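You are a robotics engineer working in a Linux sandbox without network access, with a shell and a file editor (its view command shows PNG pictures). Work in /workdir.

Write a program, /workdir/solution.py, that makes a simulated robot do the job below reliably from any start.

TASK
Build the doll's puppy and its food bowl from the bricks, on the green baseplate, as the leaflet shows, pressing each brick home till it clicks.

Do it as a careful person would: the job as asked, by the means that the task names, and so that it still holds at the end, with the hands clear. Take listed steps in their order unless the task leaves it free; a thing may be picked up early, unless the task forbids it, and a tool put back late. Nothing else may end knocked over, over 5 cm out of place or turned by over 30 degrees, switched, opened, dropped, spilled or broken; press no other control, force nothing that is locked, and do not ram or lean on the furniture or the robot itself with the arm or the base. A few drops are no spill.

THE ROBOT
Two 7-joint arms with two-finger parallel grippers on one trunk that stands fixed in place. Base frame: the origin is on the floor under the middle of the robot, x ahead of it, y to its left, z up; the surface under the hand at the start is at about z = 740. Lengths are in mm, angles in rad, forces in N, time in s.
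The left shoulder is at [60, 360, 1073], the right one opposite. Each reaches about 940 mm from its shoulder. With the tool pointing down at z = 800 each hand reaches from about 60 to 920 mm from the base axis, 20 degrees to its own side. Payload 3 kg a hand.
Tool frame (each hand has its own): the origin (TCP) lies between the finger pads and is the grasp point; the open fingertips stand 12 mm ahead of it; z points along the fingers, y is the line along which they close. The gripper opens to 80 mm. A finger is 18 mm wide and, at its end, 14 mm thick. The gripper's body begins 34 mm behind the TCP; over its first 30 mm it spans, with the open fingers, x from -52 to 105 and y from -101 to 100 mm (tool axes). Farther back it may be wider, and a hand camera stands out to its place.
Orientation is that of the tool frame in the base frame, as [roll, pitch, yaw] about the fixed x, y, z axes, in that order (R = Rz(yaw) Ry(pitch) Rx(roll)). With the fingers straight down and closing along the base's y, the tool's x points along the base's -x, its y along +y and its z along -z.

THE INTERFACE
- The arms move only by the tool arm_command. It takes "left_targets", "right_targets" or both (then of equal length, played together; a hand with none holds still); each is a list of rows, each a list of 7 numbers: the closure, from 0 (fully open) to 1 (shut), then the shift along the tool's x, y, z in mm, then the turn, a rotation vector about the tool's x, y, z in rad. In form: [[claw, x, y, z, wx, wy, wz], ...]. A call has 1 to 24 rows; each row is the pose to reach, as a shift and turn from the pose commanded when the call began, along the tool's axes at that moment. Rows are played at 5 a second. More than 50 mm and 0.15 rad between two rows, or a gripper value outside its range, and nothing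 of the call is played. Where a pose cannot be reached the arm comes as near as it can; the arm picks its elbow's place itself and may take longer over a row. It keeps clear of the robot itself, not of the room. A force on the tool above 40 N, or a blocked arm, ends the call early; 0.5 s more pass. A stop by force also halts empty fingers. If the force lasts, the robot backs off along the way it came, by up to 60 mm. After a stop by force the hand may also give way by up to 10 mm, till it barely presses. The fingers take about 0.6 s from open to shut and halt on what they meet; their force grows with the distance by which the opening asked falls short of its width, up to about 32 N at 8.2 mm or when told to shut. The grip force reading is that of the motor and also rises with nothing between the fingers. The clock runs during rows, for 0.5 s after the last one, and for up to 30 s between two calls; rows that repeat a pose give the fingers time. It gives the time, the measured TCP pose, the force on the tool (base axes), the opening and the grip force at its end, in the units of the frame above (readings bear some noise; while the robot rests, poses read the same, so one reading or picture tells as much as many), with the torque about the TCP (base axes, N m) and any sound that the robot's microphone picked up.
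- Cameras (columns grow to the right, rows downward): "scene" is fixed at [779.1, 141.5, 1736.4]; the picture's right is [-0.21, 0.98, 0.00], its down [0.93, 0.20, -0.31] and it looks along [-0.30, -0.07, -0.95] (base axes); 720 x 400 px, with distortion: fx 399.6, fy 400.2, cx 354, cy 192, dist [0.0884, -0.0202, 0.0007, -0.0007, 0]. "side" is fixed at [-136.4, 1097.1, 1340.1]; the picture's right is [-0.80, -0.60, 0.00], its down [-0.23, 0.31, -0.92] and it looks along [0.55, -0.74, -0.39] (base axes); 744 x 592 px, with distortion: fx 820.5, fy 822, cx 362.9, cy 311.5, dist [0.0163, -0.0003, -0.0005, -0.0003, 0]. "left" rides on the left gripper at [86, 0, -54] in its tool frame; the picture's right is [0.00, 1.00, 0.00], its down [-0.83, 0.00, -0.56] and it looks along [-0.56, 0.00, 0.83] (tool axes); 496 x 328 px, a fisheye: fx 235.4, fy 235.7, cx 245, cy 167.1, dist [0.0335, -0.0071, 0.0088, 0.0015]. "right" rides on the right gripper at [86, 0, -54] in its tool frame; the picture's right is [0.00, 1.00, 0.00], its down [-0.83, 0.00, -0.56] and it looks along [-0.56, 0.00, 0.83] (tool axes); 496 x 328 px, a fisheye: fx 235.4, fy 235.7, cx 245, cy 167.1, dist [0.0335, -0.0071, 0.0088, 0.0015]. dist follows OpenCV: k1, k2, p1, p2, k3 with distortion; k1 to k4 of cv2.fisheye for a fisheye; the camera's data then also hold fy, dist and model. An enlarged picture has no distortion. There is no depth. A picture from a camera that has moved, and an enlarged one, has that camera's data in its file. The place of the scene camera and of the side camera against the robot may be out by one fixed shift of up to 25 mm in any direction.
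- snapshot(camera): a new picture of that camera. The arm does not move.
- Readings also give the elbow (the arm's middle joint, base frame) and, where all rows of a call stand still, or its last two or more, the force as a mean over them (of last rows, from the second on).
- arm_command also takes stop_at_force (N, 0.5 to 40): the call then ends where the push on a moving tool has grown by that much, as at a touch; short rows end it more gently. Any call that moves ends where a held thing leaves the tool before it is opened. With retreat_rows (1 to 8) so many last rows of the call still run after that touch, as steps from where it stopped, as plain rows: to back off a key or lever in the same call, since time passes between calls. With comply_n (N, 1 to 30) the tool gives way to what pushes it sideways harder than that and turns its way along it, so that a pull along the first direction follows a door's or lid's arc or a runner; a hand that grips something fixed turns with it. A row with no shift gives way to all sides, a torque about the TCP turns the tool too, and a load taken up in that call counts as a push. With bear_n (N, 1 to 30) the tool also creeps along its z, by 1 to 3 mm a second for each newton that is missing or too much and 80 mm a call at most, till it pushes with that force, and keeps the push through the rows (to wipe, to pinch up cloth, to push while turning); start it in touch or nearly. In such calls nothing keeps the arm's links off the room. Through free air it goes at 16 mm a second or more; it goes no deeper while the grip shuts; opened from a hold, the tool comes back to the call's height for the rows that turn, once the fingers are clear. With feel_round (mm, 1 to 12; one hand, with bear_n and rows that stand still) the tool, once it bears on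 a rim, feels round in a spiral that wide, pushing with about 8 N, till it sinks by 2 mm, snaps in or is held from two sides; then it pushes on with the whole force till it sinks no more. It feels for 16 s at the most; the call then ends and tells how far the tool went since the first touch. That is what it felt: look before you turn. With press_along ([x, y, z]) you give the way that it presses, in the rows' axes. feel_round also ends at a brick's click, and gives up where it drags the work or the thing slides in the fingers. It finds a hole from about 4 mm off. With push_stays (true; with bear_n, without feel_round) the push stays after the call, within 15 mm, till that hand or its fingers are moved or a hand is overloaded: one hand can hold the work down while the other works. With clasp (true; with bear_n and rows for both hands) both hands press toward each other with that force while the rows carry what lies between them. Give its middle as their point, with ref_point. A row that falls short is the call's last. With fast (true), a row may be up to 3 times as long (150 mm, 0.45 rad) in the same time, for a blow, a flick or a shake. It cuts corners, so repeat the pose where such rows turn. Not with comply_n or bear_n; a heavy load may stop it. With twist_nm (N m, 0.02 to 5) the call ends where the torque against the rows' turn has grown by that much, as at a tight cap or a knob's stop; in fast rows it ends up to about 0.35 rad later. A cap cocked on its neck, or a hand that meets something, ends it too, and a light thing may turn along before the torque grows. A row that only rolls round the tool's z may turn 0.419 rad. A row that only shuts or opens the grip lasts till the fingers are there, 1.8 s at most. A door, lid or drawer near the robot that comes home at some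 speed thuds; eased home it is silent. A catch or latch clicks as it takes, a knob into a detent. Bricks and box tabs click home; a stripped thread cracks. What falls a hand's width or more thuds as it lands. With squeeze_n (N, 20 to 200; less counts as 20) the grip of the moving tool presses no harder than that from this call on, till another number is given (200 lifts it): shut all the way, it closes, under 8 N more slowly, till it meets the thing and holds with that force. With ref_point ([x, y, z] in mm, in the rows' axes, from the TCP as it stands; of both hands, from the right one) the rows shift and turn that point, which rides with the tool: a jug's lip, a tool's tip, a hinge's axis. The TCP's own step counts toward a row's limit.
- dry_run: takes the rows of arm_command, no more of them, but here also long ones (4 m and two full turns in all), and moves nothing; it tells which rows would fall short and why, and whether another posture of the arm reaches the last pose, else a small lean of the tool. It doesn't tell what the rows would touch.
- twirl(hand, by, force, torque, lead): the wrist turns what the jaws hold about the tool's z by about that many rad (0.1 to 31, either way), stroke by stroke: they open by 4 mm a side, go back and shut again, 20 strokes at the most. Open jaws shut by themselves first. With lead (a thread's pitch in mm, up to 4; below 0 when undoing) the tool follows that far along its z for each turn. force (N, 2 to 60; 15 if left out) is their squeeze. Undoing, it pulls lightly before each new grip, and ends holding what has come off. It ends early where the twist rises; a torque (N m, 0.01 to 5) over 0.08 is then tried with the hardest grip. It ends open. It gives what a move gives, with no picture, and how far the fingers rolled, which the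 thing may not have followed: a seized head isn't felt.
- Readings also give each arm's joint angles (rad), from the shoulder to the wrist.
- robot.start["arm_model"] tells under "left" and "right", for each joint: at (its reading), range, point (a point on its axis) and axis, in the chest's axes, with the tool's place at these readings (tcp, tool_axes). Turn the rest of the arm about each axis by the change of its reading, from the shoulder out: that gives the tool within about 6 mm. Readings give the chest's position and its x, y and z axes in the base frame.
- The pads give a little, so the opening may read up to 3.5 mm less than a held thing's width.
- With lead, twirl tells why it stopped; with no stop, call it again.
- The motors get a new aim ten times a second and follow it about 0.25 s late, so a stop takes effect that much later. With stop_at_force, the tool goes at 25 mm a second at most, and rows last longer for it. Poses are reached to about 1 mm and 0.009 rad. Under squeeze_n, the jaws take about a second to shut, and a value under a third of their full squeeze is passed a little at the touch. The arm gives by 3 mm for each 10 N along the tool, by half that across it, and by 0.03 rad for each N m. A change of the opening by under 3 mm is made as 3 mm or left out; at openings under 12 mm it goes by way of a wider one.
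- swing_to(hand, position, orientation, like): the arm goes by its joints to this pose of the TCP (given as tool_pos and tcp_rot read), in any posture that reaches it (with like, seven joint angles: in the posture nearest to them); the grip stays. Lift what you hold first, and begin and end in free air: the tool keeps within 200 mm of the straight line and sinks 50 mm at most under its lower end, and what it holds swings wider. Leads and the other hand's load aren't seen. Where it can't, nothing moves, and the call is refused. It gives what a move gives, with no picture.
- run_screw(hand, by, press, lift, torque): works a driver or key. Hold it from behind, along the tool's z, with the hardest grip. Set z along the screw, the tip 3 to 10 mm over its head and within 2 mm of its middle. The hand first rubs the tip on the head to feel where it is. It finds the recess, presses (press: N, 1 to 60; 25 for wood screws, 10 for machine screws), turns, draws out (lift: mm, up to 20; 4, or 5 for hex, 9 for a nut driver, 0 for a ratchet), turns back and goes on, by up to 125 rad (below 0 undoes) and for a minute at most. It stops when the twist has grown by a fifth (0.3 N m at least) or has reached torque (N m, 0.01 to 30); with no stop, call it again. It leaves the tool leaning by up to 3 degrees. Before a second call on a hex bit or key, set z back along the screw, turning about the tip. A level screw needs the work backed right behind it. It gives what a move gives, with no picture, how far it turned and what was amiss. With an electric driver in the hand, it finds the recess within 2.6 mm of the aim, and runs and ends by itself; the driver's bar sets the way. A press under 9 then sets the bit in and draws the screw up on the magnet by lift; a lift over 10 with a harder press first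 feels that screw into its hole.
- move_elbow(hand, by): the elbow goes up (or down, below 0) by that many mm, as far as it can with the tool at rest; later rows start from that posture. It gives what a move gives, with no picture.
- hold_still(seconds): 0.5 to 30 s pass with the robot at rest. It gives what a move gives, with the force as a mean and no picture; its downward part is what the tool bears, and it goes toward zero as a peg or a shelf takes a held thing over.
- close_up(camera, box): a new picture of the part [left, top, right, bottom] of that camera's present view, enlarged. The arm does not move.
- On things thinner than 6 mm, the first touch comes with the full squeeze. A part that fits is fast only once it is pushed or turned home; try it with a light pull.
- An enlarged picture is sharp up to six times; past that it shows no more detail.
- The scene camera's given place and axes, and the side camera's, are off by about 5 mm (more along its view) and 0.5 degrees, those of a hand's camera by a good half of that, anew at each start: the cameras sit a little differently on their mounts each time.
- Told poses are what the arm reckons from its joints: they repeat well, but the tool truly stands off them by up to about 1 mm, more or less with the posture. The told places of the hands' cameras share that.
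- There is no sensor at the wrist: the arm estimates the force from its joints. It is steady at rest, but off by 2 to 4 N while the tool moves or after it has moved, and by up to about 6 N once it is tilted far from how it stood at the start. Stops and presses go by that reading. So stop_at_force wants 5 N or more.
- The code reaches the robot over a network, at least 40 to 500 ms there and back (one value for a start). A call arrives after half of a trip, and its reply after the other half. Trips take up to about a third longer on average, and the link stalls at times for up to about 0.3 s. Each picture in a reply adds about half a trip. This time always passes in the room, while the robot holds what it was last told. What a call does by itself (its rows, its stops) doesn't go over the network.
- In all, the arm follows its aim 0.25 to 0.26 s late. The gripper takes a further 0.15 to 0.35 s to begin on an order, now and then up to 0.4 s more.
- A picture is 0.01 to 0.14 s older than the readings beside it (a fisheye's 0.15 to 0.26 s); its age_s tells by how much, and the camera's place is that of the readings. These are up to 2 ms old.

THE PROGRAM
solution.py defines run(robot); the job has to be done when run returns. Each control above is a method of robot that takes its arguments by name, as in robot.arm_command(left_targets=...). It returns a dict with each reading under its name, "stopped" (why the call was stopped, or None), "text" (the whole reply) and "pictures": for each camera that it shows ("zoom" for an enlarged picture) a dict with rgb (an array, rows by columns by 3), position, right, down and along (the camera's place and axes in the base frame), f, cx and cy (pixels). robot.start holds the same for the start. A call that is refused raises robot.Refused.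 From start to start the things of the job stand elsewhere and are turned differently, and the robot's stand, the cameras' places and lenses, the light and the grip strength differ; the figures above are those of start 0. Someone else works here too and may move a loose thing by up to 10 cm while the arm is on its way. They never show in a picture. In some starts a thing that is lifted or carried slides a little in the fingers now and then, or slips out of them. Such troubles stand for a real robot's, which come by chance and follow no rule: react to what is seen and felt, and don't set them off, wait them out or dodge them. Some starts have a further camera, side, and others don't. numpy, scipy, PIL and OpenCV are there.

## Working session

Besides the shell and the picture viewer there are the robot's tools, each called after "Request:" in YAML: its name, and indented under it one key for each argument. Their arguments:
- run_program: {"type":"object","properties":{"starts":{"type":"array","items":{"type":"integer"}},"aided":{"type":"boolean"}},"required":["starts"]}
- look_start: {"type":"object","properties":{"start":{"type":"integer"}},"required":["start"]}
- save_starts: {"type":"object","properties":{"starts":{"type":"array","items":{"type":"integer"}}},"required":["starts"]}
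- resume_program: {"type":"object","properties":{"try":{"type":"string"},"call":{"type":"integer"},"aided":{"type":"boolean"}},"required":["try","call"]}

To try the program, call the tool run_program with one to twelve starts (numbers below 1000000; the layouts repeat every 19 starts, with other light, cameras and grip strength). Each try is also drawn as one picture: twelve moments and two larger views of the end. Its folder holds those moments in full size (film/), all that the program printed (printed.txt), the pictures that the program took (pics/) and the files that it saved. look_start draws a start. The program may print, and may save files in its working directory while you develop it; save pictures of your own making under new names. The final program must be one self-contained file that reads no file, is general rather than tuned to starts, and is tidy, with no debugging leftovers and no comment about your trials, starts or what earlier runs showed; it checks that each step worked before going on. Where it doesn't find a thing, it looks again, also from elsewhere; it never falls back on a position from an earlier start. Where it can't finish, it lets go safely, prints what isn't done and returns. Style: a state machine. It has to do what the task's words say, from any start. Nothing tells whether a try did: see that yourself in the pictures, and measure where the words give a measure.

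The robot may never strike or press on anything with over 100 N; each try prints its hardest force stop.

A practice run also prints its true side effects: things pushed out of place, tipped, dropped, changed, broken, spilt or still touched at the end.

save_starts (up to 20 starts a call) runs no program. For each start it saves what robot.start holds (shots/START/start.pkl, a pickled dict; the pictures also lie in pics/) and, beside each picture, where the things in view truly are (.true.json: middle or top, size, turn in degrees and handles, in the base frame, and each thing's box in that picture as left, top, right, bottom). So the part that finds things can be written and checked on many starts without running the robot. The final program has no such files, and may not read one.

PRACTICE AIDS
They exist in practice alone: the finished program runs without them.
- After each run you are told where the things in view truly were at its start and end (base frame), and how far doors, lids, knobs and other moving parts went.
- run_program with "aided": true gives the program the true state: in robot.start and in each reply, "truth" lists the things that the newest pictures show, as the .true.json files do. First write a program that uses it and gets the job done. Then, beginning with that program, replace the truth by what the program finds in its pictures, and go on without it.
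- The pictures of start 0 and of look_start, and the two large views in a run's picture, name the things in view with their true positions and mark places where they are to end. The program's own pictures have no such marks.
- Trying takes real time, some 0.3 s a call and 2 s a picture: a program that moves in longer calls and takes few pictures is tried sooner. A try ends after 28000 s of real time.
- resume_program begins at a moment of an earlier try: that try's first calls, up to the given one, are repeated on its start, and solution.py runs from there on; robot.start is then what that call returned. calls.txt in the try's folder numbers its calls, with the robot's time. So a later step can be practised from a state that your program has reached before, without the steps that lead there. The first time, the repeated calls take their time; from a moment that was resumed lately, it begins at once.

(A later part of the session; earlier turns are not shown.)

```bash
cd /workdir && cat src/c_strays.py src/d_arm.py
```

```text
# ---------------------------------------------------------------- finding a piece that may lie anyhow

FACES_UP = [turn(x=count * QUARTER) for count in range(4)] + [turn(y=QUARTER), turn(y=-QUARTER)]
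# What each colour may be taken for, in the shade of a piece's own hollow for instance.
SHADES = {"white": ["white"], "orange": ["orange", "red"], "yellow": ["yellow", "orange"], "red": ["red"],
          "pink": ["pink", "red"], "blue": ["blue"], "brown": ["brown", "black"], "black": ["black", "brown"]}


def values_at(image, view, points):
    pixels = np.int32(np.rint(view.project(points)))
    inside = view.contains(pixels, 0)
    return image[pixels[..., 1] * inside, pixels[..., 0] * inside] * inside


def unexplained(view, mask, kind, known):
    """The part of a mask of a kind's colour that the known pieces do not account for."""
    alike = [piece.body for piece in known if piece.kind.colour in SHADES[kind.colour]]
    return mask > cv2.dilate(silhouettes(view, alike), disc(3))


def coloured_spaces(views, masks, kind, place, known):
    """Clouds of points round a place that have a kind's colour from every side, the largest first."""
    bodies = [piece.body for piece in known]
    top = max([TABLE + 30] + [pose[2, 3] + shape.top for shape, pose in bodies])
    grid = np.moveaxis(np.mgrid[-90:91:3, -90:91:3, TABLE + 1:top + 36:3], 0, -1) + [*place[:2], 0]
    votes = sum(np.float32(values_at(unexplained(view, mask, kind, known), view, grid))
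                for view, mask in zip(views, masks))
    likely = votes > 1.5
    for view, mask in zip(views, masks):
        votes[likely] -= in_sight(view, grid[likely], bodies) > values_at(mask, view, grid[likely])
    votes = ndimage.gaussian_filter(np.maximum(votes - 1.5, 0), 1.0)
    regions, count = ndimage.label(votes > 0.25 * votes.max())
    sizes = ndimage.sum(votes, regions, np.arange(count + 1))
    return [grid[regions == index] for index in 1 + np.argsort(-sizes[1:])[:3] if sizes[index] > 10]


def likely_axes(views, masks, count=4):
    """The sets of three square axes along which most of the edges inside the masks run."""
    frames = Rotation.random(40000, random_state=0).as_matrix()
    directions = frames[:5000, :, 2]
    votes = np.zeros(len(directions))
    for view, mask in zip(views, masks):
        across, down, grain = view.slopes(1.0)
        xx, xy, yy = ((a * b).sum(-1) for a, b in ((across, across), (across, down), (down, down)))
        rows, columns = np.nonzero(mask & (xx + yy > 4 * grain ** 2))
        rows, columns = (index[::len(index) // 1000 + 1] for index in (rows, columns))
        angle = 0.5 * np.arctan2(2 * xy, xx - yy)[rows, columns]
        rays = np.c_[(np.c_[columns, rows] - view.centre) / view.focal, np.ones(len(rows))]
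        normals = np.cross(rays, np.c_[-np.sin(angle), np.cos(angle), 0 * angle])
        local = np.float32(directions @ view.pose[:3, :3])
        off, along = (local @ np.float32(v.T / np.linalg.norm(v, axis=1)) for v in (normals, rays))
        votes += np.sqrt(np.exp(-off ** 2 / (0.005 * (1.001 - along ** 2))).sum(1) / (len(rows) + 100))
    nearest = cKDTree(np.vstack([directions, -directions])).query(frames.swapaxes(1, 2))[1]
    frames = frames[np.argsort(-votes[nearest % len(directions)].sum(1))]
    for _ in range(count):
        pose = np.eye(4)
        pose[:3, :3] = frames[0]
        yield pose
        frames = frames[np.abs(frames[0].T @ frames).max(1).min(1) < 0.985]


def best_shift(sightings, masks, pose, reach):
    """The evidence and the pose after the shift that lays the most edges on edges in the masks."""
    shifts = np.stack(np.meshgrid(*(np.arange(-most, most, 1.6) for most in reach)), -1).reshape(-1, 3)
    shifts = shifts @ pose[:3, :3].T
    total = np.zeros(len(shifts))
    for (view, edges), mask in zip(sightings, masks):
        some = edges[::len(edges) // 70 + 1]
        points = apply(pose, some.points) + shifts[:, None]
        votes = edge_votes(view, view.project(points), in_picture(view, some, pose)[1], 1.5)
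        total += (votes * values_at(mask, view, points) - FAINT).sum(1) * len(edges) / max(len(some), 1)
    return total.max(), shift(*shifts[total.argmax()]) @ pose


def fit_stray(views, masks, kind, space, bodies):
    """The evidence for the piece, turned any way, that the pictures bear out best near a cloud of points."""
    shape, middle = kind.shape, space.mean(0)

    def sightings(pose):
        return [(view, visible_edges(view, [(shape, np.eye(4))], pose, bodies)) for view in views]

    masks = [cv2.dilate(mask, disc(1.5 * view.scale(middle))) for view, mask in zip(views, masks)]
    near = [mask & cv2.dilate(covered_by(view, [space]), disc(7 * view.scale(middle)))
            for view, mask in zip(views, masks)]
    guesses = [shift(*middle) @ axes @ face @ turn(z=angle) @ shift(*-shape.middle)
               for axes in likely_axes(views, near) for face in FACES_UP
               for angle in np.arange(0, shape.period - 0.1, QUARTER)]
    reach = 8 + 0.45 * np.r_[shape.half, shape.height]
    guesses = sorted((best_shift(sightings(pose), masks, pose, reach) for pose in guesses), key=lambda fit: -fit[0])
    fits = []
    for _, pose in guesses[:10]:
        for window in (3.0, 2.2, 1.5):
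            pose = refine_pose(sightings(pose), pose, pose, [5, 5, 5, 0.2, 0.2, 0.2], window)
        counts, supports = np.transpose([
            (len(edges), support(view, edges, refine_pose([(view, edges)], pose, pose, [0.7] * 3 + [0.004] * 3)))
            for view, edges in sightings(pose)])
        fits.append((counts @ (supports - FAINT), Piece(kind, pose, counts @ supports / (counts.sum() + 20))))
    return max(fits, key=lambda fit: fit[0])


def find_stray(views, kind, place, known):
    """The piece of a kind that pictures from several sides show near a place among known pieces, if any."""
    known = [piece for piece in known if apart(piece.pose, shift(*place)) < 200]
    masks = [labelled(colour_labels(view), SHADES[kind.colour]) for view in views]
    for space in coloured_spaces(views, masks, kind, place, known):
        evidence, piece = fit_stray(views, masks, kind, space, [other.body for other in known])
        if piece.score > CLEARLY and evidence > 80:
            if piece.pose[2, 2] > np.cos(0.05) and abs(piece.pose[2, 3] - TABLE) < 2.0:
                piece.pose = levelled(piece.pose, TABLE)
            return piece
    return None


def suspect_places(scans, kind, last, known):
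    """Where plan views show a kind's colour with no known piece to account for it, and its last place."""
    ranked = [(80.0, last)]
    for plan, labels in scans:
        scale = plan.scale([0, 0, TABLE])
        mask = np.uint8(unexplained(plan, labelled(labels, SHADES[kind.colour]), kind, known))
        mask = cv2.morphologyEx(cv2.morphologyEx(mask, cv2.MORPH_CLOSE, disc(scale)), cv2.MORPH_OPEN, disc(2 * scale))
        _, _, stats, centres = cv2.connectedComponentsWithStats(mask)
        for area, centre in zip(stats[1:, cv2.CC_STAT_AREA] / scale ** 2, centres[1:]):
            place = plan.on_plane(centre, TABLE + 10)
            if 60 < area < 4 * kind.shape.area:
                ranked.append((np.linalg.norm((place - last)[:2]) / 2 + 40 * abs(np.log(area / kind.shape.area)), place))
    places = []
    for _, place in sorted(ranked, key=lambda entry: entry[0]):
        if all(np.linalg.norm((place - other)[:2]) > 35 for other in places):
            places.append(place)
    return places[:5]


# ---------------------------------------------------------------- the arms

UPPER_ARM, FOREARM, WRIST_BEHIND, WRIST_ASIDE = 326.5, 392.5, 207.0, 88.0
LEAST_BEND = -0.24
ROLL_MIDDLE, ROLL_SPAN = 0.785, 2.865
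ROWS_PER_CALL, ROW_SHIFT, ROW_TURN, FINEST_TURN = 24, 42.0, 0.13, 0.0055
RESTING_JOINTS = [-0.41, -0.63, 0.0, 2.69, 0.0, 1.09, -0.41]
OUTWARD_YIELD = 0.12


class Trouble(Exception):
    """A step did not work out."""


def camera_pose(picture):
    left, _, right = np.linalg.svd(np.stack([picture["right"], picture["down"], picture["along"]], 1))
    pose = shift(*picture["position"])
    pose[:3, :3] = left @ right
    return pose


class Hand:
    """One arm with its gripper and its camera; pose is where the tool is, aim where it was sent."""

    def __init__(self, robot, side, heard):
        self.robot, self.side, self.heard = robot, side, heard
        self.sign = 1 if side == "left" else -1
        self.shoulder = np.array([60.0, 360.0 * self.sign, 1073.0])
        self.rest = shift(380, 500 * self.sign, 1060) @ FINGERS_DOWN
        self.opening = WIDEST
        self.note(robot.start)
        self.aim = self.pose
        self.lens = robot.start["pictures"][side]
        self.mount = inverse(self.pose) @ camera_pose(self.lens)

    def note(self, reply):
        self.pose = shift(*reply[self.side + "_tool_pos"])
        self.pose[:3, :3] = Rotation.from_euler("xyz", reply[self.side + "_tcp_rot"]).as_matrix()
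        self.width = reply[self.side + "_width"]
        self.push = reply[self.side + "_wrist_force"][2]
        self.elbow_drift = abs(reply[self.side + "_joint angles"][2])
        self.listen(reply)

    def listen(self, reply):
        sounds = " ".join(line for line in reply["text"].splitlines() if line.startswith("heard"))
        self.heard.update({sound: sounds.count(sound) for sound in ("click", "pop")})

    @property
    def holding(self):
        return self.opening == 0 and self.width > 3

    def azimuth(self, point):
        return np.arctan2(point[1] - self.shoulder[1], point[0] - self.shoulder[0])

    def roll(self, pose):
        """How far the last joint stands from the middle of its range in a pose."""
        x, y, _ = ((self.shoulder - pose[:3, 3]) * [1, 1, pose[2, 2] ** 4]) @ pose[:3, :3]
        return wrap(np.arctan2(y, x) + self.sign * ROLL_MIDDLE)

    def slack(self, pose):
        """How far a pose lies inside the arm's reach and the ranges of its wrist, in mm."""
        x, y, z = apply(inverse(pose), self.shoulder)
        aside, behind = np.hypot(x, y) - WRIST_ASIDE, -z - WRIST_BEHIND
        stretch = np.hypot(aside, behind)
        cosine = (stretch ** 2 + FOREARM ** 2 - UPPER_ARM ** 2) / (2 * stretch * FOREARM)
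        bend = np.arctan2(aside, behind) - np.arccos(min(cosine, 1.0))
        return min(UPPER_ARM + FOREARM - stretch, stretch - 220, 200 * (bend - LEAST_BEND),
                   200 * (ROLL_SPAN - 0.15 - abs(self.roll(pose))))

    def side_lean(self, pose):
        """How far the tool leans out of the arm's own plane; the elbow has to swing out for that."""
        return abs((turn(z=-self.azimuth(pose[:3, 3])) @ pose)[1, 2])

    def within_reach(self, pose):
        """The pose, drawn toward the arm's easy range as far as need be."""
        for _ in range(15):
            if self.slack(pose) < 20:
                pose = shift(*0.1 * ([480, 200 * self.sign] - pose[:2, 3])) @ pose
        return pose

    def line(self, start, end, stride=ROW_SHIFT):
        """Poses on a straight line, turning the way that keeps the last joint in its range."""
        a, b = start[:3, 3], end[:3, 3]
        swing = self.azimuth(b) - self.azimuth(a)
        spin = self.roll(end) - self.roll(start)
        spin += wrap(heading(end) - heading(start) - swing - spin)
        tilt = offset(turn(z=swing + spin) @ start, end)[3:]
        count = np.linalg.norm(b - a) / stride
        count = int(max(count, (abs(spin) + 1.5 * abs(swing) + np.linalg.norm(tilt)) / ROW_TURN)) + 1
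        poses = []
        for part in np.arange(1, count + 1) / count:
            point = a + part * (b - a)
            pose = turn(z=self.azimuth(point) - self.azimuth(a) + part * spin) @ start @ turn(*(part * tilt))
            pose[:3, 3] = point
            poses.append(pose)
        return poses

    def route(self, *stops, stride=ROW_SHIFT):
        """Poses through the given stops, with a short rest at each."""
        poses = []
        for start, end in zip((self.aim, *stops), stops):
            poses += self.line(start, end, stride) + [end]
        return poses

    def play(self, poses, **options):
        for first in range(0, len(poses), ROWS_PER_CALL):
            part = poses[first:first + ROWS_PER_CALL]
            rows = [[1 - self.opening / WIDEST, *map(float, offset(self.aim, pose))] for pose in part]
            reply = self.robot.arm_command(**{self.side + "_targets": rows}, **options)
            self.note(reply)
            self.aim = self.pose if reply["stopped"] else part[-1]
            if reply["stopped"]:
                raise Trouble(f"the {self.side} hand was {reply['stopped']}")

    def move(self, *stops, stride=ROW_SHIFT, **options):
        """Goes through free air and makes sure of having got to the last stop."""
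        self.play(self.route(*stops, stride=stride), **options)
        if self.misses(stops[-1]):
            self.aim = self.pose
            self.raise_elbow()
            self.play(self.route(stops[-1]), stop_at_force=10)
        if self.misses(stops[-1]):
            self.aim = self.pose
            raise Trouble(f"the {self.side} hand fell short")
        self.aim = moved(self.aim, offset(self.aim, self.pose) / 2)

    def misses(self, pose):
        return np.linalg.norm(offset(self.pose, pose) * [1, 1, 1, 100, 100, 100]) > 5

    def come_to_rest(self):
        self.note(self.robot.hold_still(seconds=0.5))
        self.aim = self.pose

    def raise_elbow(self):
        """Undoes the elbow's sideways drift, which would in time run the shoulder into its stop."""
        if self.elbow_drift > 0.45:
            self.note(self.robot.move_elbow(hand=self.side, by=200))
            self.aim = self.pose

    def untwist(self):
        """Brings the resting arm back into its natural posture, if there is a way."""
        self.raise_elbow()
        if self.elbow_drift > 0.5:
            angles = Rotation.from_matrix(self.rest[:3, :3]).as_euler("xyz")
            with suppress(self.robot.Refused):
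                self.note(self.robot.swing_to(hand=self.side, position=self.rest[:3, 3].tolist(),
                                              orientation=angles.tolist(), like=RESTING_JOINTS))
            self.aim = self.pose

    def nudge(self, wanted):
        """Corrects the aim by what the pose is off; turns finer than the arm's steps are left out."""
        error = offset(self.pose, wanted)
        error[3:] *= np.abs(error[3:]) > FINEST_TURN
        self.play([moved(self.aim, error)] * 2)

    def sink(self, depth, aside=(0.0, 0.0)):
        """Lowers the aim slowly; against something, the arm's give makes this a push."""
        self.play(self.route(shift(*aside, -depth) @ self.aim, stride=2.0))

    def bear_down(self, depth):
        """Pushes harder, or eases off, making up for the way the arm yields outward under load."""
        azimuth = self.azimuth(self.pose[:3, 3])
        self.sink(depth, -OUTWARD_YIELD * depth * np.array([np.cos(azimuth), np.sin(azimuth)]))

    def touch_down(self, pose, short=2.5, stride=ROW_SHIFT):
        """Goes slowly to a pose next to something, and is content with a touch that far short of it."""
        try:
            self.move(pose, stride=stride, stop_at_force=9)
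        except Trouble:
            if np.linalg.norm(offset(self.pose, pose)[:3]) > short:
                raise

    def set_opening(self, opening):
        self.opening = float(np.clip(opening, 0, WIDEST))
        self.play([self.aim])

    def fisheye_pixels(self, points):
        x, y, z = apply(inverse(self.pose @ self.mount), points).T
        aside = np.hypot(x, y) + 1e-9
        angle = np.arctan2(aside, z)
        bent = angle * (1 + sum(k * angle ** (2 * n) for n, k in enumerate(self.lens["dist"], 1)))
        return np.c_[self.lens["cx"] + self.lens["f"] * bent * x / aside,
                     self.lens["cy"] + self.lens["fy"] * bent * y / aside]

    def photograph(self, points, margin=0.0):
        """An enlarged picture that shows the points and a margin (mm) round them."""
        pixels = self.fisheye_pixels(points)
        distance = np.linalg.norm(np.mean(points, axis=0) - (self.pose @ self.mount)[:3, 3])
        border = margin * self.lens["f"] / distance
        size = np.array(self.lens["rgb"].shape[1::-1])
        low = np.clip(pixels.min(0) - border, 0, size - 30)
        high = np.clip(pixels.max(0) + border, low + 30, size)
        reply = self.robot.close_up(camera=self.side, box=[*map(float, low), *map(float, high)])
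        self.listen(reply)
        picture = reply["pictures"]["zoom"]
        centre = picture["cx"], picture["cy"]
        return View(picture["rgb"], self.pose @ self.mount, picture["f"], centre, (self.pose, self.width))

    def photograph_table(self, low, high):
        """A plan view of a rectangle of the table, from as many pictures as it takes to be sharp."""
        cuts = [np.linspace(a, b, int(np.ceil((b - a) / 270)) + 1) for a, b in zip(low, high)]
        views = []
        for xs, ys in product(*(list(zip(cut, cut[1:])) for cut in cuts)):
            tile = list(product(np.linspace(*xs, 3), np.linspace(*ys, 3), [TABLE]))
            views.append(self.photograph(np.array(tile), 6.0))
        return plan_view(views, low, high)

    def calibrate(self):
        """Corrects the camera's place on the hand by how it sees the finger pads."""
        sightings = []
        for opening in (WIDEST, WIDEST / 2):
            self.set_opening(opening)
            edges = pad_edges(self.width)
            sightings.append((self.photograph(apply(self.pose, edges.points), 14.0), edges))
        seen = search_pose(*sightings[-1], self.pose, [10, 10, 10, 0, 0, 0], 1.0)
        for window in (1.5, 0.6):
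            seen = refine_pose(sightings, seen, self.pose, [5, 5, 5, 0.006, 0.006, 0.006], window)
        if min(support(view, edges, seen) for view, edges in sightings) < 0.45:
            return False
        self.mount = inverse(seen) @ self.pose @ self.mount
        return True
```

```bash
cd /workdir && cat src/a_model.py src/z_dev.py x5.py build.sh
```

```text
"""Builds the doll's puppy and its food bowl from bricks on the green baseplate.

The hand cameras find the pieces by colour and by fitting the edges of their
known shapes.  Every piece is picked, lined up with its seat in one picture that
shows both, pressed until it clicks and then looked at again.  Lengths are in mm,
angles in rad, and a pose is a 4 x 4 matrix in the robot's base frame.
"""
from collections import Counter
from contextlib import suppress
from dataclasses import dataclass, field
from enum import Enum, auto
from itertools import chain, islice, product

import cv2
import numpy as np
from scipy import ndimage
from scipy.spatial import cKDTree
from scipy.spatial.transform import Rotation

# ---------------------------------------------------------------- geometry

QUARTER = np.pi / 2
FINGERS_DOWN = np.diag([-1.0, 1.0, -1.0, 1.0])


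def shift(x=0.0, y=0.0, z=0.0):
    pose = np.eye(4)
    pose[:3, 3] = x, y, z
    return pose


def turn(x=0.0, y=0.0, z=0.0):
    pose = np.eye(4)
    pose[:3, :3] = cv2.Rodrigues(np.array([x, y, z], float))[0]
    return pose


def level(x, y, z, yaw):
    return shift(x, y, z) @ turn(z=yaw)


def inverse(pose):
    back = np.eye(4)
    back[:3, :3] = pose[:3, :3].T
    back[:3, 3] = -pose[:3, :3].T @ pose[:3, 3]
    return back


def apply(pose, points):
    return np.asarray(points, float) @ pose[:3, :3].T + pose[:3, 3]


def offset(start, end):
    """Shift and rotation vector from one pose to another, in the first one's axes."""
    step = inverse(start) @ end
    return np.r_[step[:3, 3], Rotation.from_matrix(step[:3, :3]).as_rotvec()]


def moved(pose, step):
    return pose @ shift(*step[:3]) @ turn(*step[3:])


def raised(pose, height):
    return shift(z=height) @ pose


def heading(pose):
    """The turn about the vertical of a piece, or of a tool that points down."""
    return np.arctan2(-pose[0, 1], pose[1, 1])


def levelled(pose, z):
    return level(*pose[:2, 3], z, heading(pose))


def wrap(angle, period=2 * np.pi):
    return (angle + period / 2) % period - period / 2


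def apart(a, b):
    """Horizontal distance between two poses."""
    return float(np.hypot(*(a[:2, 3] - b[:2, 3])))


def block(x, y, z):
    """The bounding planes (normal, distance) of a box with the given ranges."""
    return np.array([[-1, 0, 0, -x[0]], [1, 0, 0, x[1]], [0, -1, 0, -y[0]],
                     [0, 1, 0, y[1]], [0, 0, -1, -z[0]], [0, 0, 1, z[1]]], float)


@dataclass
class Edges:
    """Edge samples of a rigid body, in its own frame."""
    points: np.ndarray
    directions: np.ndarray
    on_stud: np.ndarray

    @classmethod
    def along(cls, lines, spacing):
        points, directions = [], []
        for a, b in np.asarray(lines, float):
            length = np.linalg.norm(b - a)
            count = max(2, int(length / spacing))
            points.append(a + np.outer((np.arange(count) + 0.7) / (count + 0.4), b - a))
            directions.append(np.tile((b - a) / length, (count, 1)))
        return cls(np.vstack(points), np.vstack(directions), np.zeros(sum(map(len, points)), bool))

    @classmethod
    def rings(cls, centres, z, radii):
        angle = np.arange(12) * np.pi / 6 + 0.13
        ring = np.c_[np.cos(angle), np.sin(angle), 0 * angle]
        points = np.reshape([ring * radius + [x, y, z] for x, y in centres for radius in radii], (-1, 3))
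        directions = np.tile(ring[:, [1, 0, 2]] * [-1, 1, 0], (len(radii) * len(centres), 1))
        return cls(points, directions, np.ones(len(points), bool))

    @classmethod
    def joined(cls, parts):
        return cls(*(np.concatenate([getattr(part, name) for part in parts])
                     for name in ("points", "directions", "on_stud")))

    def __len__(self):
        return len(self.points)

    def __getitem__(self, pick):
        return Edges(self.points[pick], self.directions[pick], self.on_stud[pick])

    def placed(self, pose):
        return Edges(apply(pose, self.points), self.directions @ pose[:3, :3].T, self.on_stud)


# ---------------------------------------------------------------- the bricks and the leaflet's plan

PITCH, BRICK, PLATE = 16.0, 19.2, 6.4
STUD_HEIGHT, STUD_RADII, TUBE_RADII, PIN_RADII = 4.3, (4.62, 2.88), (6.5, 5.0), (3.0,)
PLAY, BEVEL, WALL, SLOPE_LIP = 0.1, 0.17, 2.8, 7.1
TABLE = 740.0


def stud_grid(long, wide):
    return (np.array(list(product(range(long), range(wide)))) - [(long - 1) / 2, (wide - 1) / 2]) * PITCH


def ring_of(corners):
    """The lines that join corners to a closed ring."""
    return list(zip(corners, corners[1:] + corners[:1]))


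class Shape:
    """A piece's body, studs and edges; the origin is the middle of its underside."""

    def __init__(self, long, wide, height, form="studded"):
        self.half = np.array([long, wide]) * PITCH / 2 - PLAY
        self.height, self.area, self.sloped = height, long * wide * PITCH ** 2, form == "sloped"
        self.period = 2 * np.pi if self.sloped else QUARTER if long == wide else np.pi
        (a, b), low, high = self.half - BEVEL, BEVEL, height - BEVEL
        grid = stud_grid(long, wide)
        count = wide * {"studded": long, "sloped": 1, "smooth": 0}[form]
        self.studs = grid[:count]
        self.crown = self.studs.mean(0) if count else np.zeros(2)
        self.top = height + (STUD_HEIGHT if count else 0.0)
        self.planes = block((-a, a), (-b, b), (low, high))
        profile = [(-a, low), (a, low), (a, high), (-a, high)]
        if self.sloped:
            profile[2:3] = [(a, SLOPE_LIP), (0, high)]
            normal = np.array([high - SLOPE_LIP, 0, a]) / np.hypot(high - SLOPE_LIP, a)
            self.planes = np.vstack([self.planes, np.r_[normal, normal[2] * high]])
        lines = [((x, -b, z), (x, b, z)) for x, z in profile]
        lines += [line for y in (-b, b) for line in ring_of([(x, y, z) for x, z in profile])]
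        rims = Edges.rings(self.studs, self.top, STUD_RADII)
        self.edges = Edges.joined([Edges.along(lines, 1.5), rims])
        self.absent_studs = Edges.rings(grid[count:], height + STUD_HEIGHT, STUD_RADII)
        hollow = ring_of([(x * (a - WALL), y * (b - WALL), 0) for x, y in ((1, 1), (1, -1), (-1, -1), (-1, 1))])
        tubes = Edges.rings(stud_grid(long - 1, max(wide - 1, 1)), 0, TUBE_RADII if wide > 1 else PIN_RADII)
        self.underside = Edges.joined([Edges.along(hollow, 1.5), tubes])
        self.middle = np.array([0, 0, height / 2])
        self.hull = np.vstack([np.reshape(lines, (-1, 3)), rims.points])
        self.surface = np.vstack([Edges.along(lines, 4.0).points, np.reshape(lines, (-1, 3)),
                                  rims.points[::3], [(0, 0, height)]])

    def edges_facing(self, eye):
        """The edges, with the studs only for an eye above them and the hollow only for one below."""
        if eye[2] > self.top:
            return self.edges
        return Edges.joined([self.edges[~self.edges.on_stud]] + [self.underside] * int(eye[2] < 0))


@dataclass(frozen=True, eq=False)
class Kind:
    name: str
    colour: str
    shape: Shape


SQUARE_BRICK, SQUARE_PLATE = Shape(2, 2, BRICK), Shape(2, 2, PLATE)
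SQUARE_TILE = Shape(2, 2, PLATE, "smooth")
BASEPLATE = Kind("green baseplate", "green", Shape(10, 6, PLATE))
WHITE_2X2 = Kind("white 2x2 brick", "white", SQUARE_BRICK)
WHITE_2X3 = Kind("white 2x3 brick", "white", Shape(3, 2, BRICK))
WHITE_2X6 = Kind("white 2x6 plate", "white", Shape(6, 2, PLATE))
ORANGE_2X2 = Kind("orange 2x2 brick", "orange", SQUARE_BRICK)
ORANGE_2X4 = Kind("orange 2x4 brick", "orange", Shape(4, 2, BRICK))
ORANGE_PLATE = Kind("orange 2x4 plate", "orange", Shape(4, 2, PLATE))
ORANGE_SLOPE = Kind("orange sloped brick", "orange", Shape(2, 2, BRICK, "sloped"))
BLUE_2X2 = Kind("blue 2x2 brick", "blue", SQUARE_BRICK)
YELLOW_TILE = Kind("yellow 2x2 tile", "yellow", SQUARE_TILE)
BROWN_TILE = Kind("brown 2x2 tile", "brown", SQUARE_TILE)
BROWN_1X2 = Kind("brown 1x2 brick", "brown", Shape(2, 1, BRICK))
BLACK_TILE = Kind("black 1x2 tile", "black", Shape(2, 1, PLATE, "smooth"))
RED_PLATE = Kind("red 2x2 plate", "red", SQUARE_PLATE)
PINK_PLATE = Kind("pink 2x2 plate", "pink", SQUARE_PLATE)


@dataclass(frozen=True, eq=False)
class Seat:
    """Where a piece belongs on the baseplate; its height is counted in plates."""
    step: int
    kind: Kind
    x: float
    y: float
    plates: int
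    crosswise: bool = False
    overhanging: bool = False

    @property
    def pose(self):
        return level(self.x, self.y, self.plates * PLATE, QUARTER * self.crosswise)


# The puppy looks along the baseplate's +x, with the bowl at its right.
PLAN = [
    Seat(2, WHITE_2X2, -48, 0, 1), Seat(2, WHITE_2X2, 16, 0, 1),
    Seat(3, ORANGE_2X2, -48, 0, 4), Seat(3, ORANGE_2X2, 16, 0, 4),
    Seat(4, BLUE_2X2, 64, -32, 1), Seat(4, YELLOW_TILE, 64, -32, 4),
    Seat(5, WHITE_2X6, -16, 0, 7),
    Seat(6, ORANGE_2X4, -32, 0, 8), Seat(6, WHITE_2X2, 16, 0, 8),
    Seat(7, BROWN_TILE, -16, 0, 11), Seat(7, RED_PLATE, 16, 0, 11),
    Seat(7, ORANGE_SLOPE, -48, 0, 11),
    Seat(8, WHITE_2X3, 24, 0, 12),
    Seat(9, ORANGE_PLATE, 16, 0, 15, crosswise=True),
    Seat(9, BLACK_TILE, 40, 0, 15, crosswise=True, overhanging=True),
    Seat(10, ORANGE_2X2, 16, 0, 16),
    Seat(10, BROWN_1X2, 16, 24, 16, overhanging=True),
    Seat(10, BROWN_1X2, 16, -24, 16, overhanging=True),
    Seat(11, ORANGE_PLATE, 16, 0, 19, crosswise=True), Seat(11, PINK_PLATE, 16, 0, 20),
]
KINDS = list(dict.fromkeys(seat.kind for seat in PLAN))


@dataclass(eq=False)
class Piece:
    kind: Kind
    pose: np.ndarray
    score: float = 1.0

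    @property
    def body(self):
        return self.kind.shape, self.pose

    @property
    def astray(self):
        """Whether it does anything but stand upright on the table."""
        return not np.allclose(self.pose[2], [0, 0, 1, TABLE])

    def like_poses(self):
        """All upright poses in which the piece looks the same."""
        angles = [0] if self.astray else np.arange(0, 6, self.kind.shape.period)
        return [self.pose @ turn(z=angle) for angle in angles]

    def pose_like(self, other):
        return min(self.like_poses(), key=lambda pose: abs(wrap(heading(pose) - heading(other))))


# ---------------------------------------------------------------- the gripper, in its tool frame

TIP, FINGER_HALF, WIDEST = 12.0, 9.4, 80.0
# Boxes, each given by its x, y and z ranges; a finger's y counts from its pad.
FINGER = [((-FINGER_HALF, FINGER_HALF), (0, 14.5), (-7, TIP)), ((-10, 10), (8, 18), (-13, -5)),
          ((-10, 10), (8, 21), (-13, -9)), ((-10.5, 10.5), (12, 24), (-17, -13)),
          ((-10.5, 10.5), (12, 26.5), (-35, -17))]
PALM = ((-22, 22), (-101, 101), (-66, -34))
HOUSING = [((-30, 30), (-101, 101), (-112, -66)), ((-55, 0), (-15, 15), (-112, -45)),
           ((0, 106), (-18, 18), (-112, -50)), ((-48, 48), (-92, 48), (-170, -110)),
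           ((-75, 75), (-75, 75), (-260, -150))]


def finger_blocks(opening):
    near = [(x, (opening / 2 + y[0], opening / 2 + y[1]), z) for x, y, z in FINGER]
    return near + [(x, (-y[1], -y[0]), z) for x, y, z in near]


def pad_edges(opening):
    """The edges of the black finger pads that a hand's camera sees."""
    lines = np.array([[(8.6, 9.5, 9.0), (9.6, 9.0, -6.7)], [(8.6, 3.0, 9.0), (8.6, 12.0, 9.0)],
                      [(9.6, 3.0, -6.7), (9.6, 9.0, -6.7)], [(-7.5, 2.0, -6.7), (-7.5, 7.9, -6.7)],
                      [(9.6, 7.9, -6.7), (-7.5, 7.9, -6.7)]]) + [0, opening / 2, 0]
    return Edges.along([*lines, *(lines * [1, -1, 1])], 0.6)




# ================================================================ DEV HOOKS
import time as _t, pickle as _pk, builtins as _b, traceback as _tb
np.set_printoptions(precision=2, suppress=True, linewidth=220)
_LOG = open('log.txt', 'w'); _STOCK = open('stock.txt', 'w'); _REC = []; _S = {'calls': 0, 't': 0, 'truth': None, 'state': '', 'b': None, 'T0': _t.time()}
def log(*a):
    if _S.get('sup'): a = (*a, 'pic', *_S.pop('sup'))
    _b.print('%6.1f' % _S['t'], *a, file=_LOG, flush=True)
def print(*a):
    log('PRINT', *a)
    if 'not done' not in str(a[0]): _say('%.0f' % _S['t'], *[str(x)[:110] for x in a])
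def _say(*a):
    _S['said'] = _S.get('said', 0) + 1
    if _S['said'] <= DEV.get('lines', 8): _b.print(*a)
def _ps(p): return '[%.1f %.1f %.1f | %.1f]' % (*p[:3, 3], np.degrees(heading(p)))
def _wrap(cls, name, after):
    f = getattr(cls, name) if cls else globals()[name]
    def g(*a, **k):
        r = f(*a, **k); after(r, *a, **k); return r
    setattr(cls, name, g) if cls else globals().__setitem__(name, g)
class _Robot:
    def __init__(s, r): s.r = r; s.start = r.start; s.Refused = r.Refused
    def __getattr__(s, name):
        f = getattr(s.r, name)
        def g(**k):
            _S['calls'] += 1; r = f(**k); _S['t'] = r.get('t', _S['t'])
            if 'left_tool_pos' in r: _S['last'] = r
            if r.get('truth'): _S['truth'] = r['truth']
            ex = [l for l in r['text'].split('\n') if 'heard' in l or 'stopped' in l or 'short' in l or 'bear' in l]
            if name == 'arm_command':
                side = 'left' if 'left_targets' in k else 'right'
                log('   cmd', side[0], len(k[side + '_targets']), {a: b for a, b in k.items() if 'targets' not in a} or '', r[side + '_tool_pos'], 'F', r[side + '_wrist_force'], 'w', r[side + '_width'], 'j', *np.round(r[side + '_joint angles'], 1), *ex)
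            elif ex: log('   ', name, *ex)
            return r
        return g
def _err():
    b = _S['b']; h = b.job.hand.pose; F = level(*b.target[:3, 3], heading(h) + np.pi)
    e = offset(b.target, h @ b.held); M = F[:3, :3].T @ b.target[:3, :3]
    return np.r_[M @ e[:3], M @ e[3:] * 1e3]
_wrap(Hand, 'sink', lambda r, h, d, *a: _S['b'].held is not None and _S['state'] == 'press' and log('   SUNK %.1f' % d, _err(), 'clicks', max(0, _S['b'].joints - _S['b'].joints_before), 'F', h.push, 'gap %.1f' % _S['b'].gap()))
_wrap(Builder, 'align', lambda r, b: log('   ALIGNED', PLAN.index(b.job.seat), _err()))
def _photo(v, h, *a):
    b = _S['b']; n = len(_REC); v.n = n
    _REC.append(dict(n=n, state=_S['state'], jpg=cv2.imencode('.jpg', v.rgb, [1, 93])[1], pose=v.pose, f=v.focal, c=v.centre, tool=h.pose, w=h.width, side=h.side,
                     held=b.held, taken=b.taken, kind=b.job and KINDS.index(b.job.piece.kind), seat=b.job and b.job.seat and PLAN.index(b.job.seat), hold=b.job and b.job.grip.hold, target=b.target, base=b.table.base, built=[PLAN.index(s) for s in b.table.built], fits=[], loose=[(KINDS.index(p.kind), p.pose) for p in b.table.loose], tag=_S.get('tag')))
_wrap(Hand, 'photograph', _photo)
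def _sup(r, v, e, p):
    if hasattr(v, 'n'): _REC[v.n]['fits'].append((r, v.project(apply(p, e.points)).astype(np.float16), p))
    if hasattr(v, 'n') and _S['state'] != 'reach': _S.setdefault('sup', []).append('%d:%.2f' % (v.n, r))
_wrap(None, 'balanced_support', _sup)
_wrap(Builder, 'look_at_piece', lambda r, b, h, p: log('   seen pic', len(_REC) - 1, r[1].kind.name, '%.2f' % r[1].score, _ps(r[1].pose), 'expected', _ps(p.pose)))
_wrap(Builder, 'sight', lambda r, b, **k: log('   sight err', _err(), 'held', offset(inverse(b.job.grip.hold), b.held) * [1, 1, 1, 1e3, 1e3, 1e3], 'gap %.1f' % b.gap(), 'seat', offset(b.table.base @ b.job.seat.pose, b.target) * [1, 1, 1, 1e3, 1e3, 1e3]))
_wrap(Builder, 'grasp', lambda r, b: b.held is not None and log('   TAKEN', offset(np.eye(4), b.taken @ b.job.grip.hold) * [1, 1, 1, 1e3, 1e3, 1e3], 'z %.2f' % ((b.job.hand.pose @ b.taken)[2, 3] - TABLE)))
def _seeload(b, v, f=Builder.see_load):
    t = b.taken
    try: return f(b, v)
    finally:
        if b.taken is not t: log('   SLID', offset(np.eye(4), b.taken @ inverse(t)) * [1, 1, 1, 1e3, 1e3, 1e3], 'w', b.job.hand.width)
Builder.see_load = _seeload
_wrap(Hand, 'calibrate', lambda r, h: log('   calibrated', r, h.mount[:3, 3]))
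def _stock(r, t, scans):
    log('   stock', None if t.base is None else _ps(t.base), 'missing', [k.name for k in t.missing()], len(t.loose))
    _b.print(*['%s %s %.2f' % (p.kind.name, _ps(p.pose), p.score) for p in t.loose], '', sep='\n', file=_STOCK, flush=True)
_wrap(Table, 'take_stock', _stock)
def _tilt(p): return np.degrees(np.arccos(np.clip(p[2, 2], -1, 1)))
def _stray(p, views, kind, place, known):
    m = 'HUNT %s at %s pics %d.. -> %s' % (kind.name, place[:2].round(), views[0].n, p and '%s tilt %.0f score %.2f' % (_ps(p.pose), _tilt(p.pose), p.score))
    log('  ', m); _say('%.0f' % _S['t'], m)
    _REC[views[0].n]['hunt'] = (KINDS.index(kind), place, [((KINDS + [BASEPLATE]).index(k.kind), k.pose) for k in known], p and p.pose, len(views), _S['truth'])
_wrap(None, 'find_stray', _stray)
_wrap(Table, 'locate_baseplate', lambda r, t, scans: (log('   base', t.base is not None and _ps(t.base)), _S.setdefault('scans', []).append([(cv2.imencode('.jpg', p.rgb, [1, 95])[1], p.pose, p.focal, p.centre, p.gripper) for p, l in scans])))
def _job(j, t):
    if j and j.piece.astray: log('   RESCUE tilt %.0f -> %.0f lean %.0f/%.0f side %.2f share %.2f shove %d' % (_tilt(j.source), _tilt(j.spot), 180 - _tilt(j.tool), 180 - _tilt(j.spot @ j.grip.hold), j.hand.side_lean(j.tool), pad_share(j.piece.kind.shape, j.grip.hold, 0), j.sliding))
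    if j: log('   JOB', j.hand.side, j.piece.kind.name, _ps(j.source @ j.grip.hold), 'seat', j.seat and PLAN.index(j.seat), 'spot', j.spot is not None and _ps(j.spot), 'cost %.0f grip %.0f w %.0f open %.0f slack %.0f' % (j.cost, j.grip.cost, j.grip.width, j.opening, j.hand.slack(j.source @ j.grip.hold)))
_wrap(Table, 'next_job', _job)
import io as _io, zlib as _zl, base64 as _b64
_NAMED = [*PLAN, *KINDS, BASEPLATE, *[k.shape for k in KINDS]]; _BIG = {}; _STATES = {}
class _P(_pk.Pickler):
    def persistent_id(s, o):
        if isinstance(o, type) and globals().get(o.__name__) is o and o.__module__ == __name__: return ('g', o.__name__)
        if isinstance(o, (Seat, Kind, Shape)): return ('n', [x is o for x in _NAMED].index(True))
        if isinstance(o, _Robot): return ('r', 0)
        if isinstance(o, View): return ('r', 1)
        if isinstance(o, np.ndarray) and o.size > 3000: _BIG[id(o)] = o; return ('b', id(o))
class _U(_pk.Unpickler):
    def persistent_load(s, p): return {'g': globals(), 'n': _NAMED, 'r': [s.robot, None], 'b': s.big}[p[0]][p[1]]
def _state(name):
    f = getattr(Builder, name)
    def g(b):
        _S['state'] = name; _S['b'] = b; log(name.upper(), '(real %.0f call %d)' % (_t.time() - _S['T0'], _S['calls']))
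        buf = _io.BytesIO(); _P(buf).dump(b); _STATES[_S['calls'], name] = buf.getvalue()
        if name == 'choose' and len(b.table.built) >= DEV.get('stop', 99) or b.troubles > DEV.get('troubles', 99) and name != 'finish': return State.FINISH
        try: return f(b)
        except Exception as e:
            if not isinstance(e, Trouble): log(_tb.format_exc()); _say('EXC', _tb.format_exc()[-200:])
            raise
    setattr(Builder, name, g)
DEV = {}
#EXPERIMENT
for _s in State:
    if _s is not State.DONE: _state(_s.name.lower())
def run(robot):
    try:
        if 'resume' in DEV:
            _S['calls'], name, blob, big = _pk.loads(_zl.decompress(_b64.b64decode(DEV['resume'])))
            u = _U(_io.BytesIO(blob)); u.robot = _Robot(robot); u.big = big; b = _S['b'] = u.load(); b.troubles = 0
            DEV.get('patch', id)(b); b.run(State[DEV.get('state', name).upper()])
        else: Builder(_Robot(robot)).run()
    except Exception:
        log(_tb.format_exc()); _b.print(_tb.format_exc()[-900:])
    finally:
        _pk.dump(dict(rec=_REC, scans=_S.get('scans')), open('rec.pkl', 'wb'))
        _pk.dump((_STATES, _BIG), open('states.pkl', 'wb'))
        _b.print('built', len(_S['b'].table.built), 'troubles', _S['b'].troubles, 'real %.0f' % (_t.time() - _S['T0']))
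DEV.update(troubles=30,lines=0)
_ap=Builder.approach; _rng=None
def _a(b):
    global _rng
    T=b.table;job=b.job;h=job.hand
    if _rng is None: _rng=np.random.default_rng(int(abs(b.robot.start['left_tool_pos'][0])*10)+SEED)
    k=PLAN.index(job.seat)
    if k in _S.setdefault('done',[]) or _rng.random()>0.4 or len(_S['done'])>=7: return _ap(b)
    _S['done'].append(k)
    top=max(at[2,3]+s.top for s,at in T.parts()); gap=max(30.,top+14-job.seat.pose[2,3]); b.target=T.base@job.seat.pose
    end=b.over_seat(gap); stops=T.way(h,end,b.load); poses=h.route(*stops)
    far=[i for i,p in enumerate(poses) if apart(p,end)<_rng.choice([20,60,110,200])]
    h.play(poses[:far[0]+1]); log('DROP at',_ps(h.pose))
    h.opening=min(80,job.opening+10); h.play(poses[far[0]:far[0]+2] if _rng.random()<.5 else [h.aim]); h.set_opening(job.opening+10); h.set_opening(0)
    raise Trouble('DROP %d %s from %s'%(k,job.seat.kind.name,_ps(h.pose)))
Builder.approach=_a; SEED=0
#!/bin/bash
# build.sh final | build.sh [experiment.py]
cd /workdir
if [ "$1" = final ]; then cat src/[a-y]_*.py > solution.py
else cat src/[a-y]_*.py > solution.py; sed "/^#EXPERIMENT/r ${1:-/dev/null}" src/z_dev.py >> solution.py; fi
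python3 -m py_compile solution.py && wc -l solution.py
```

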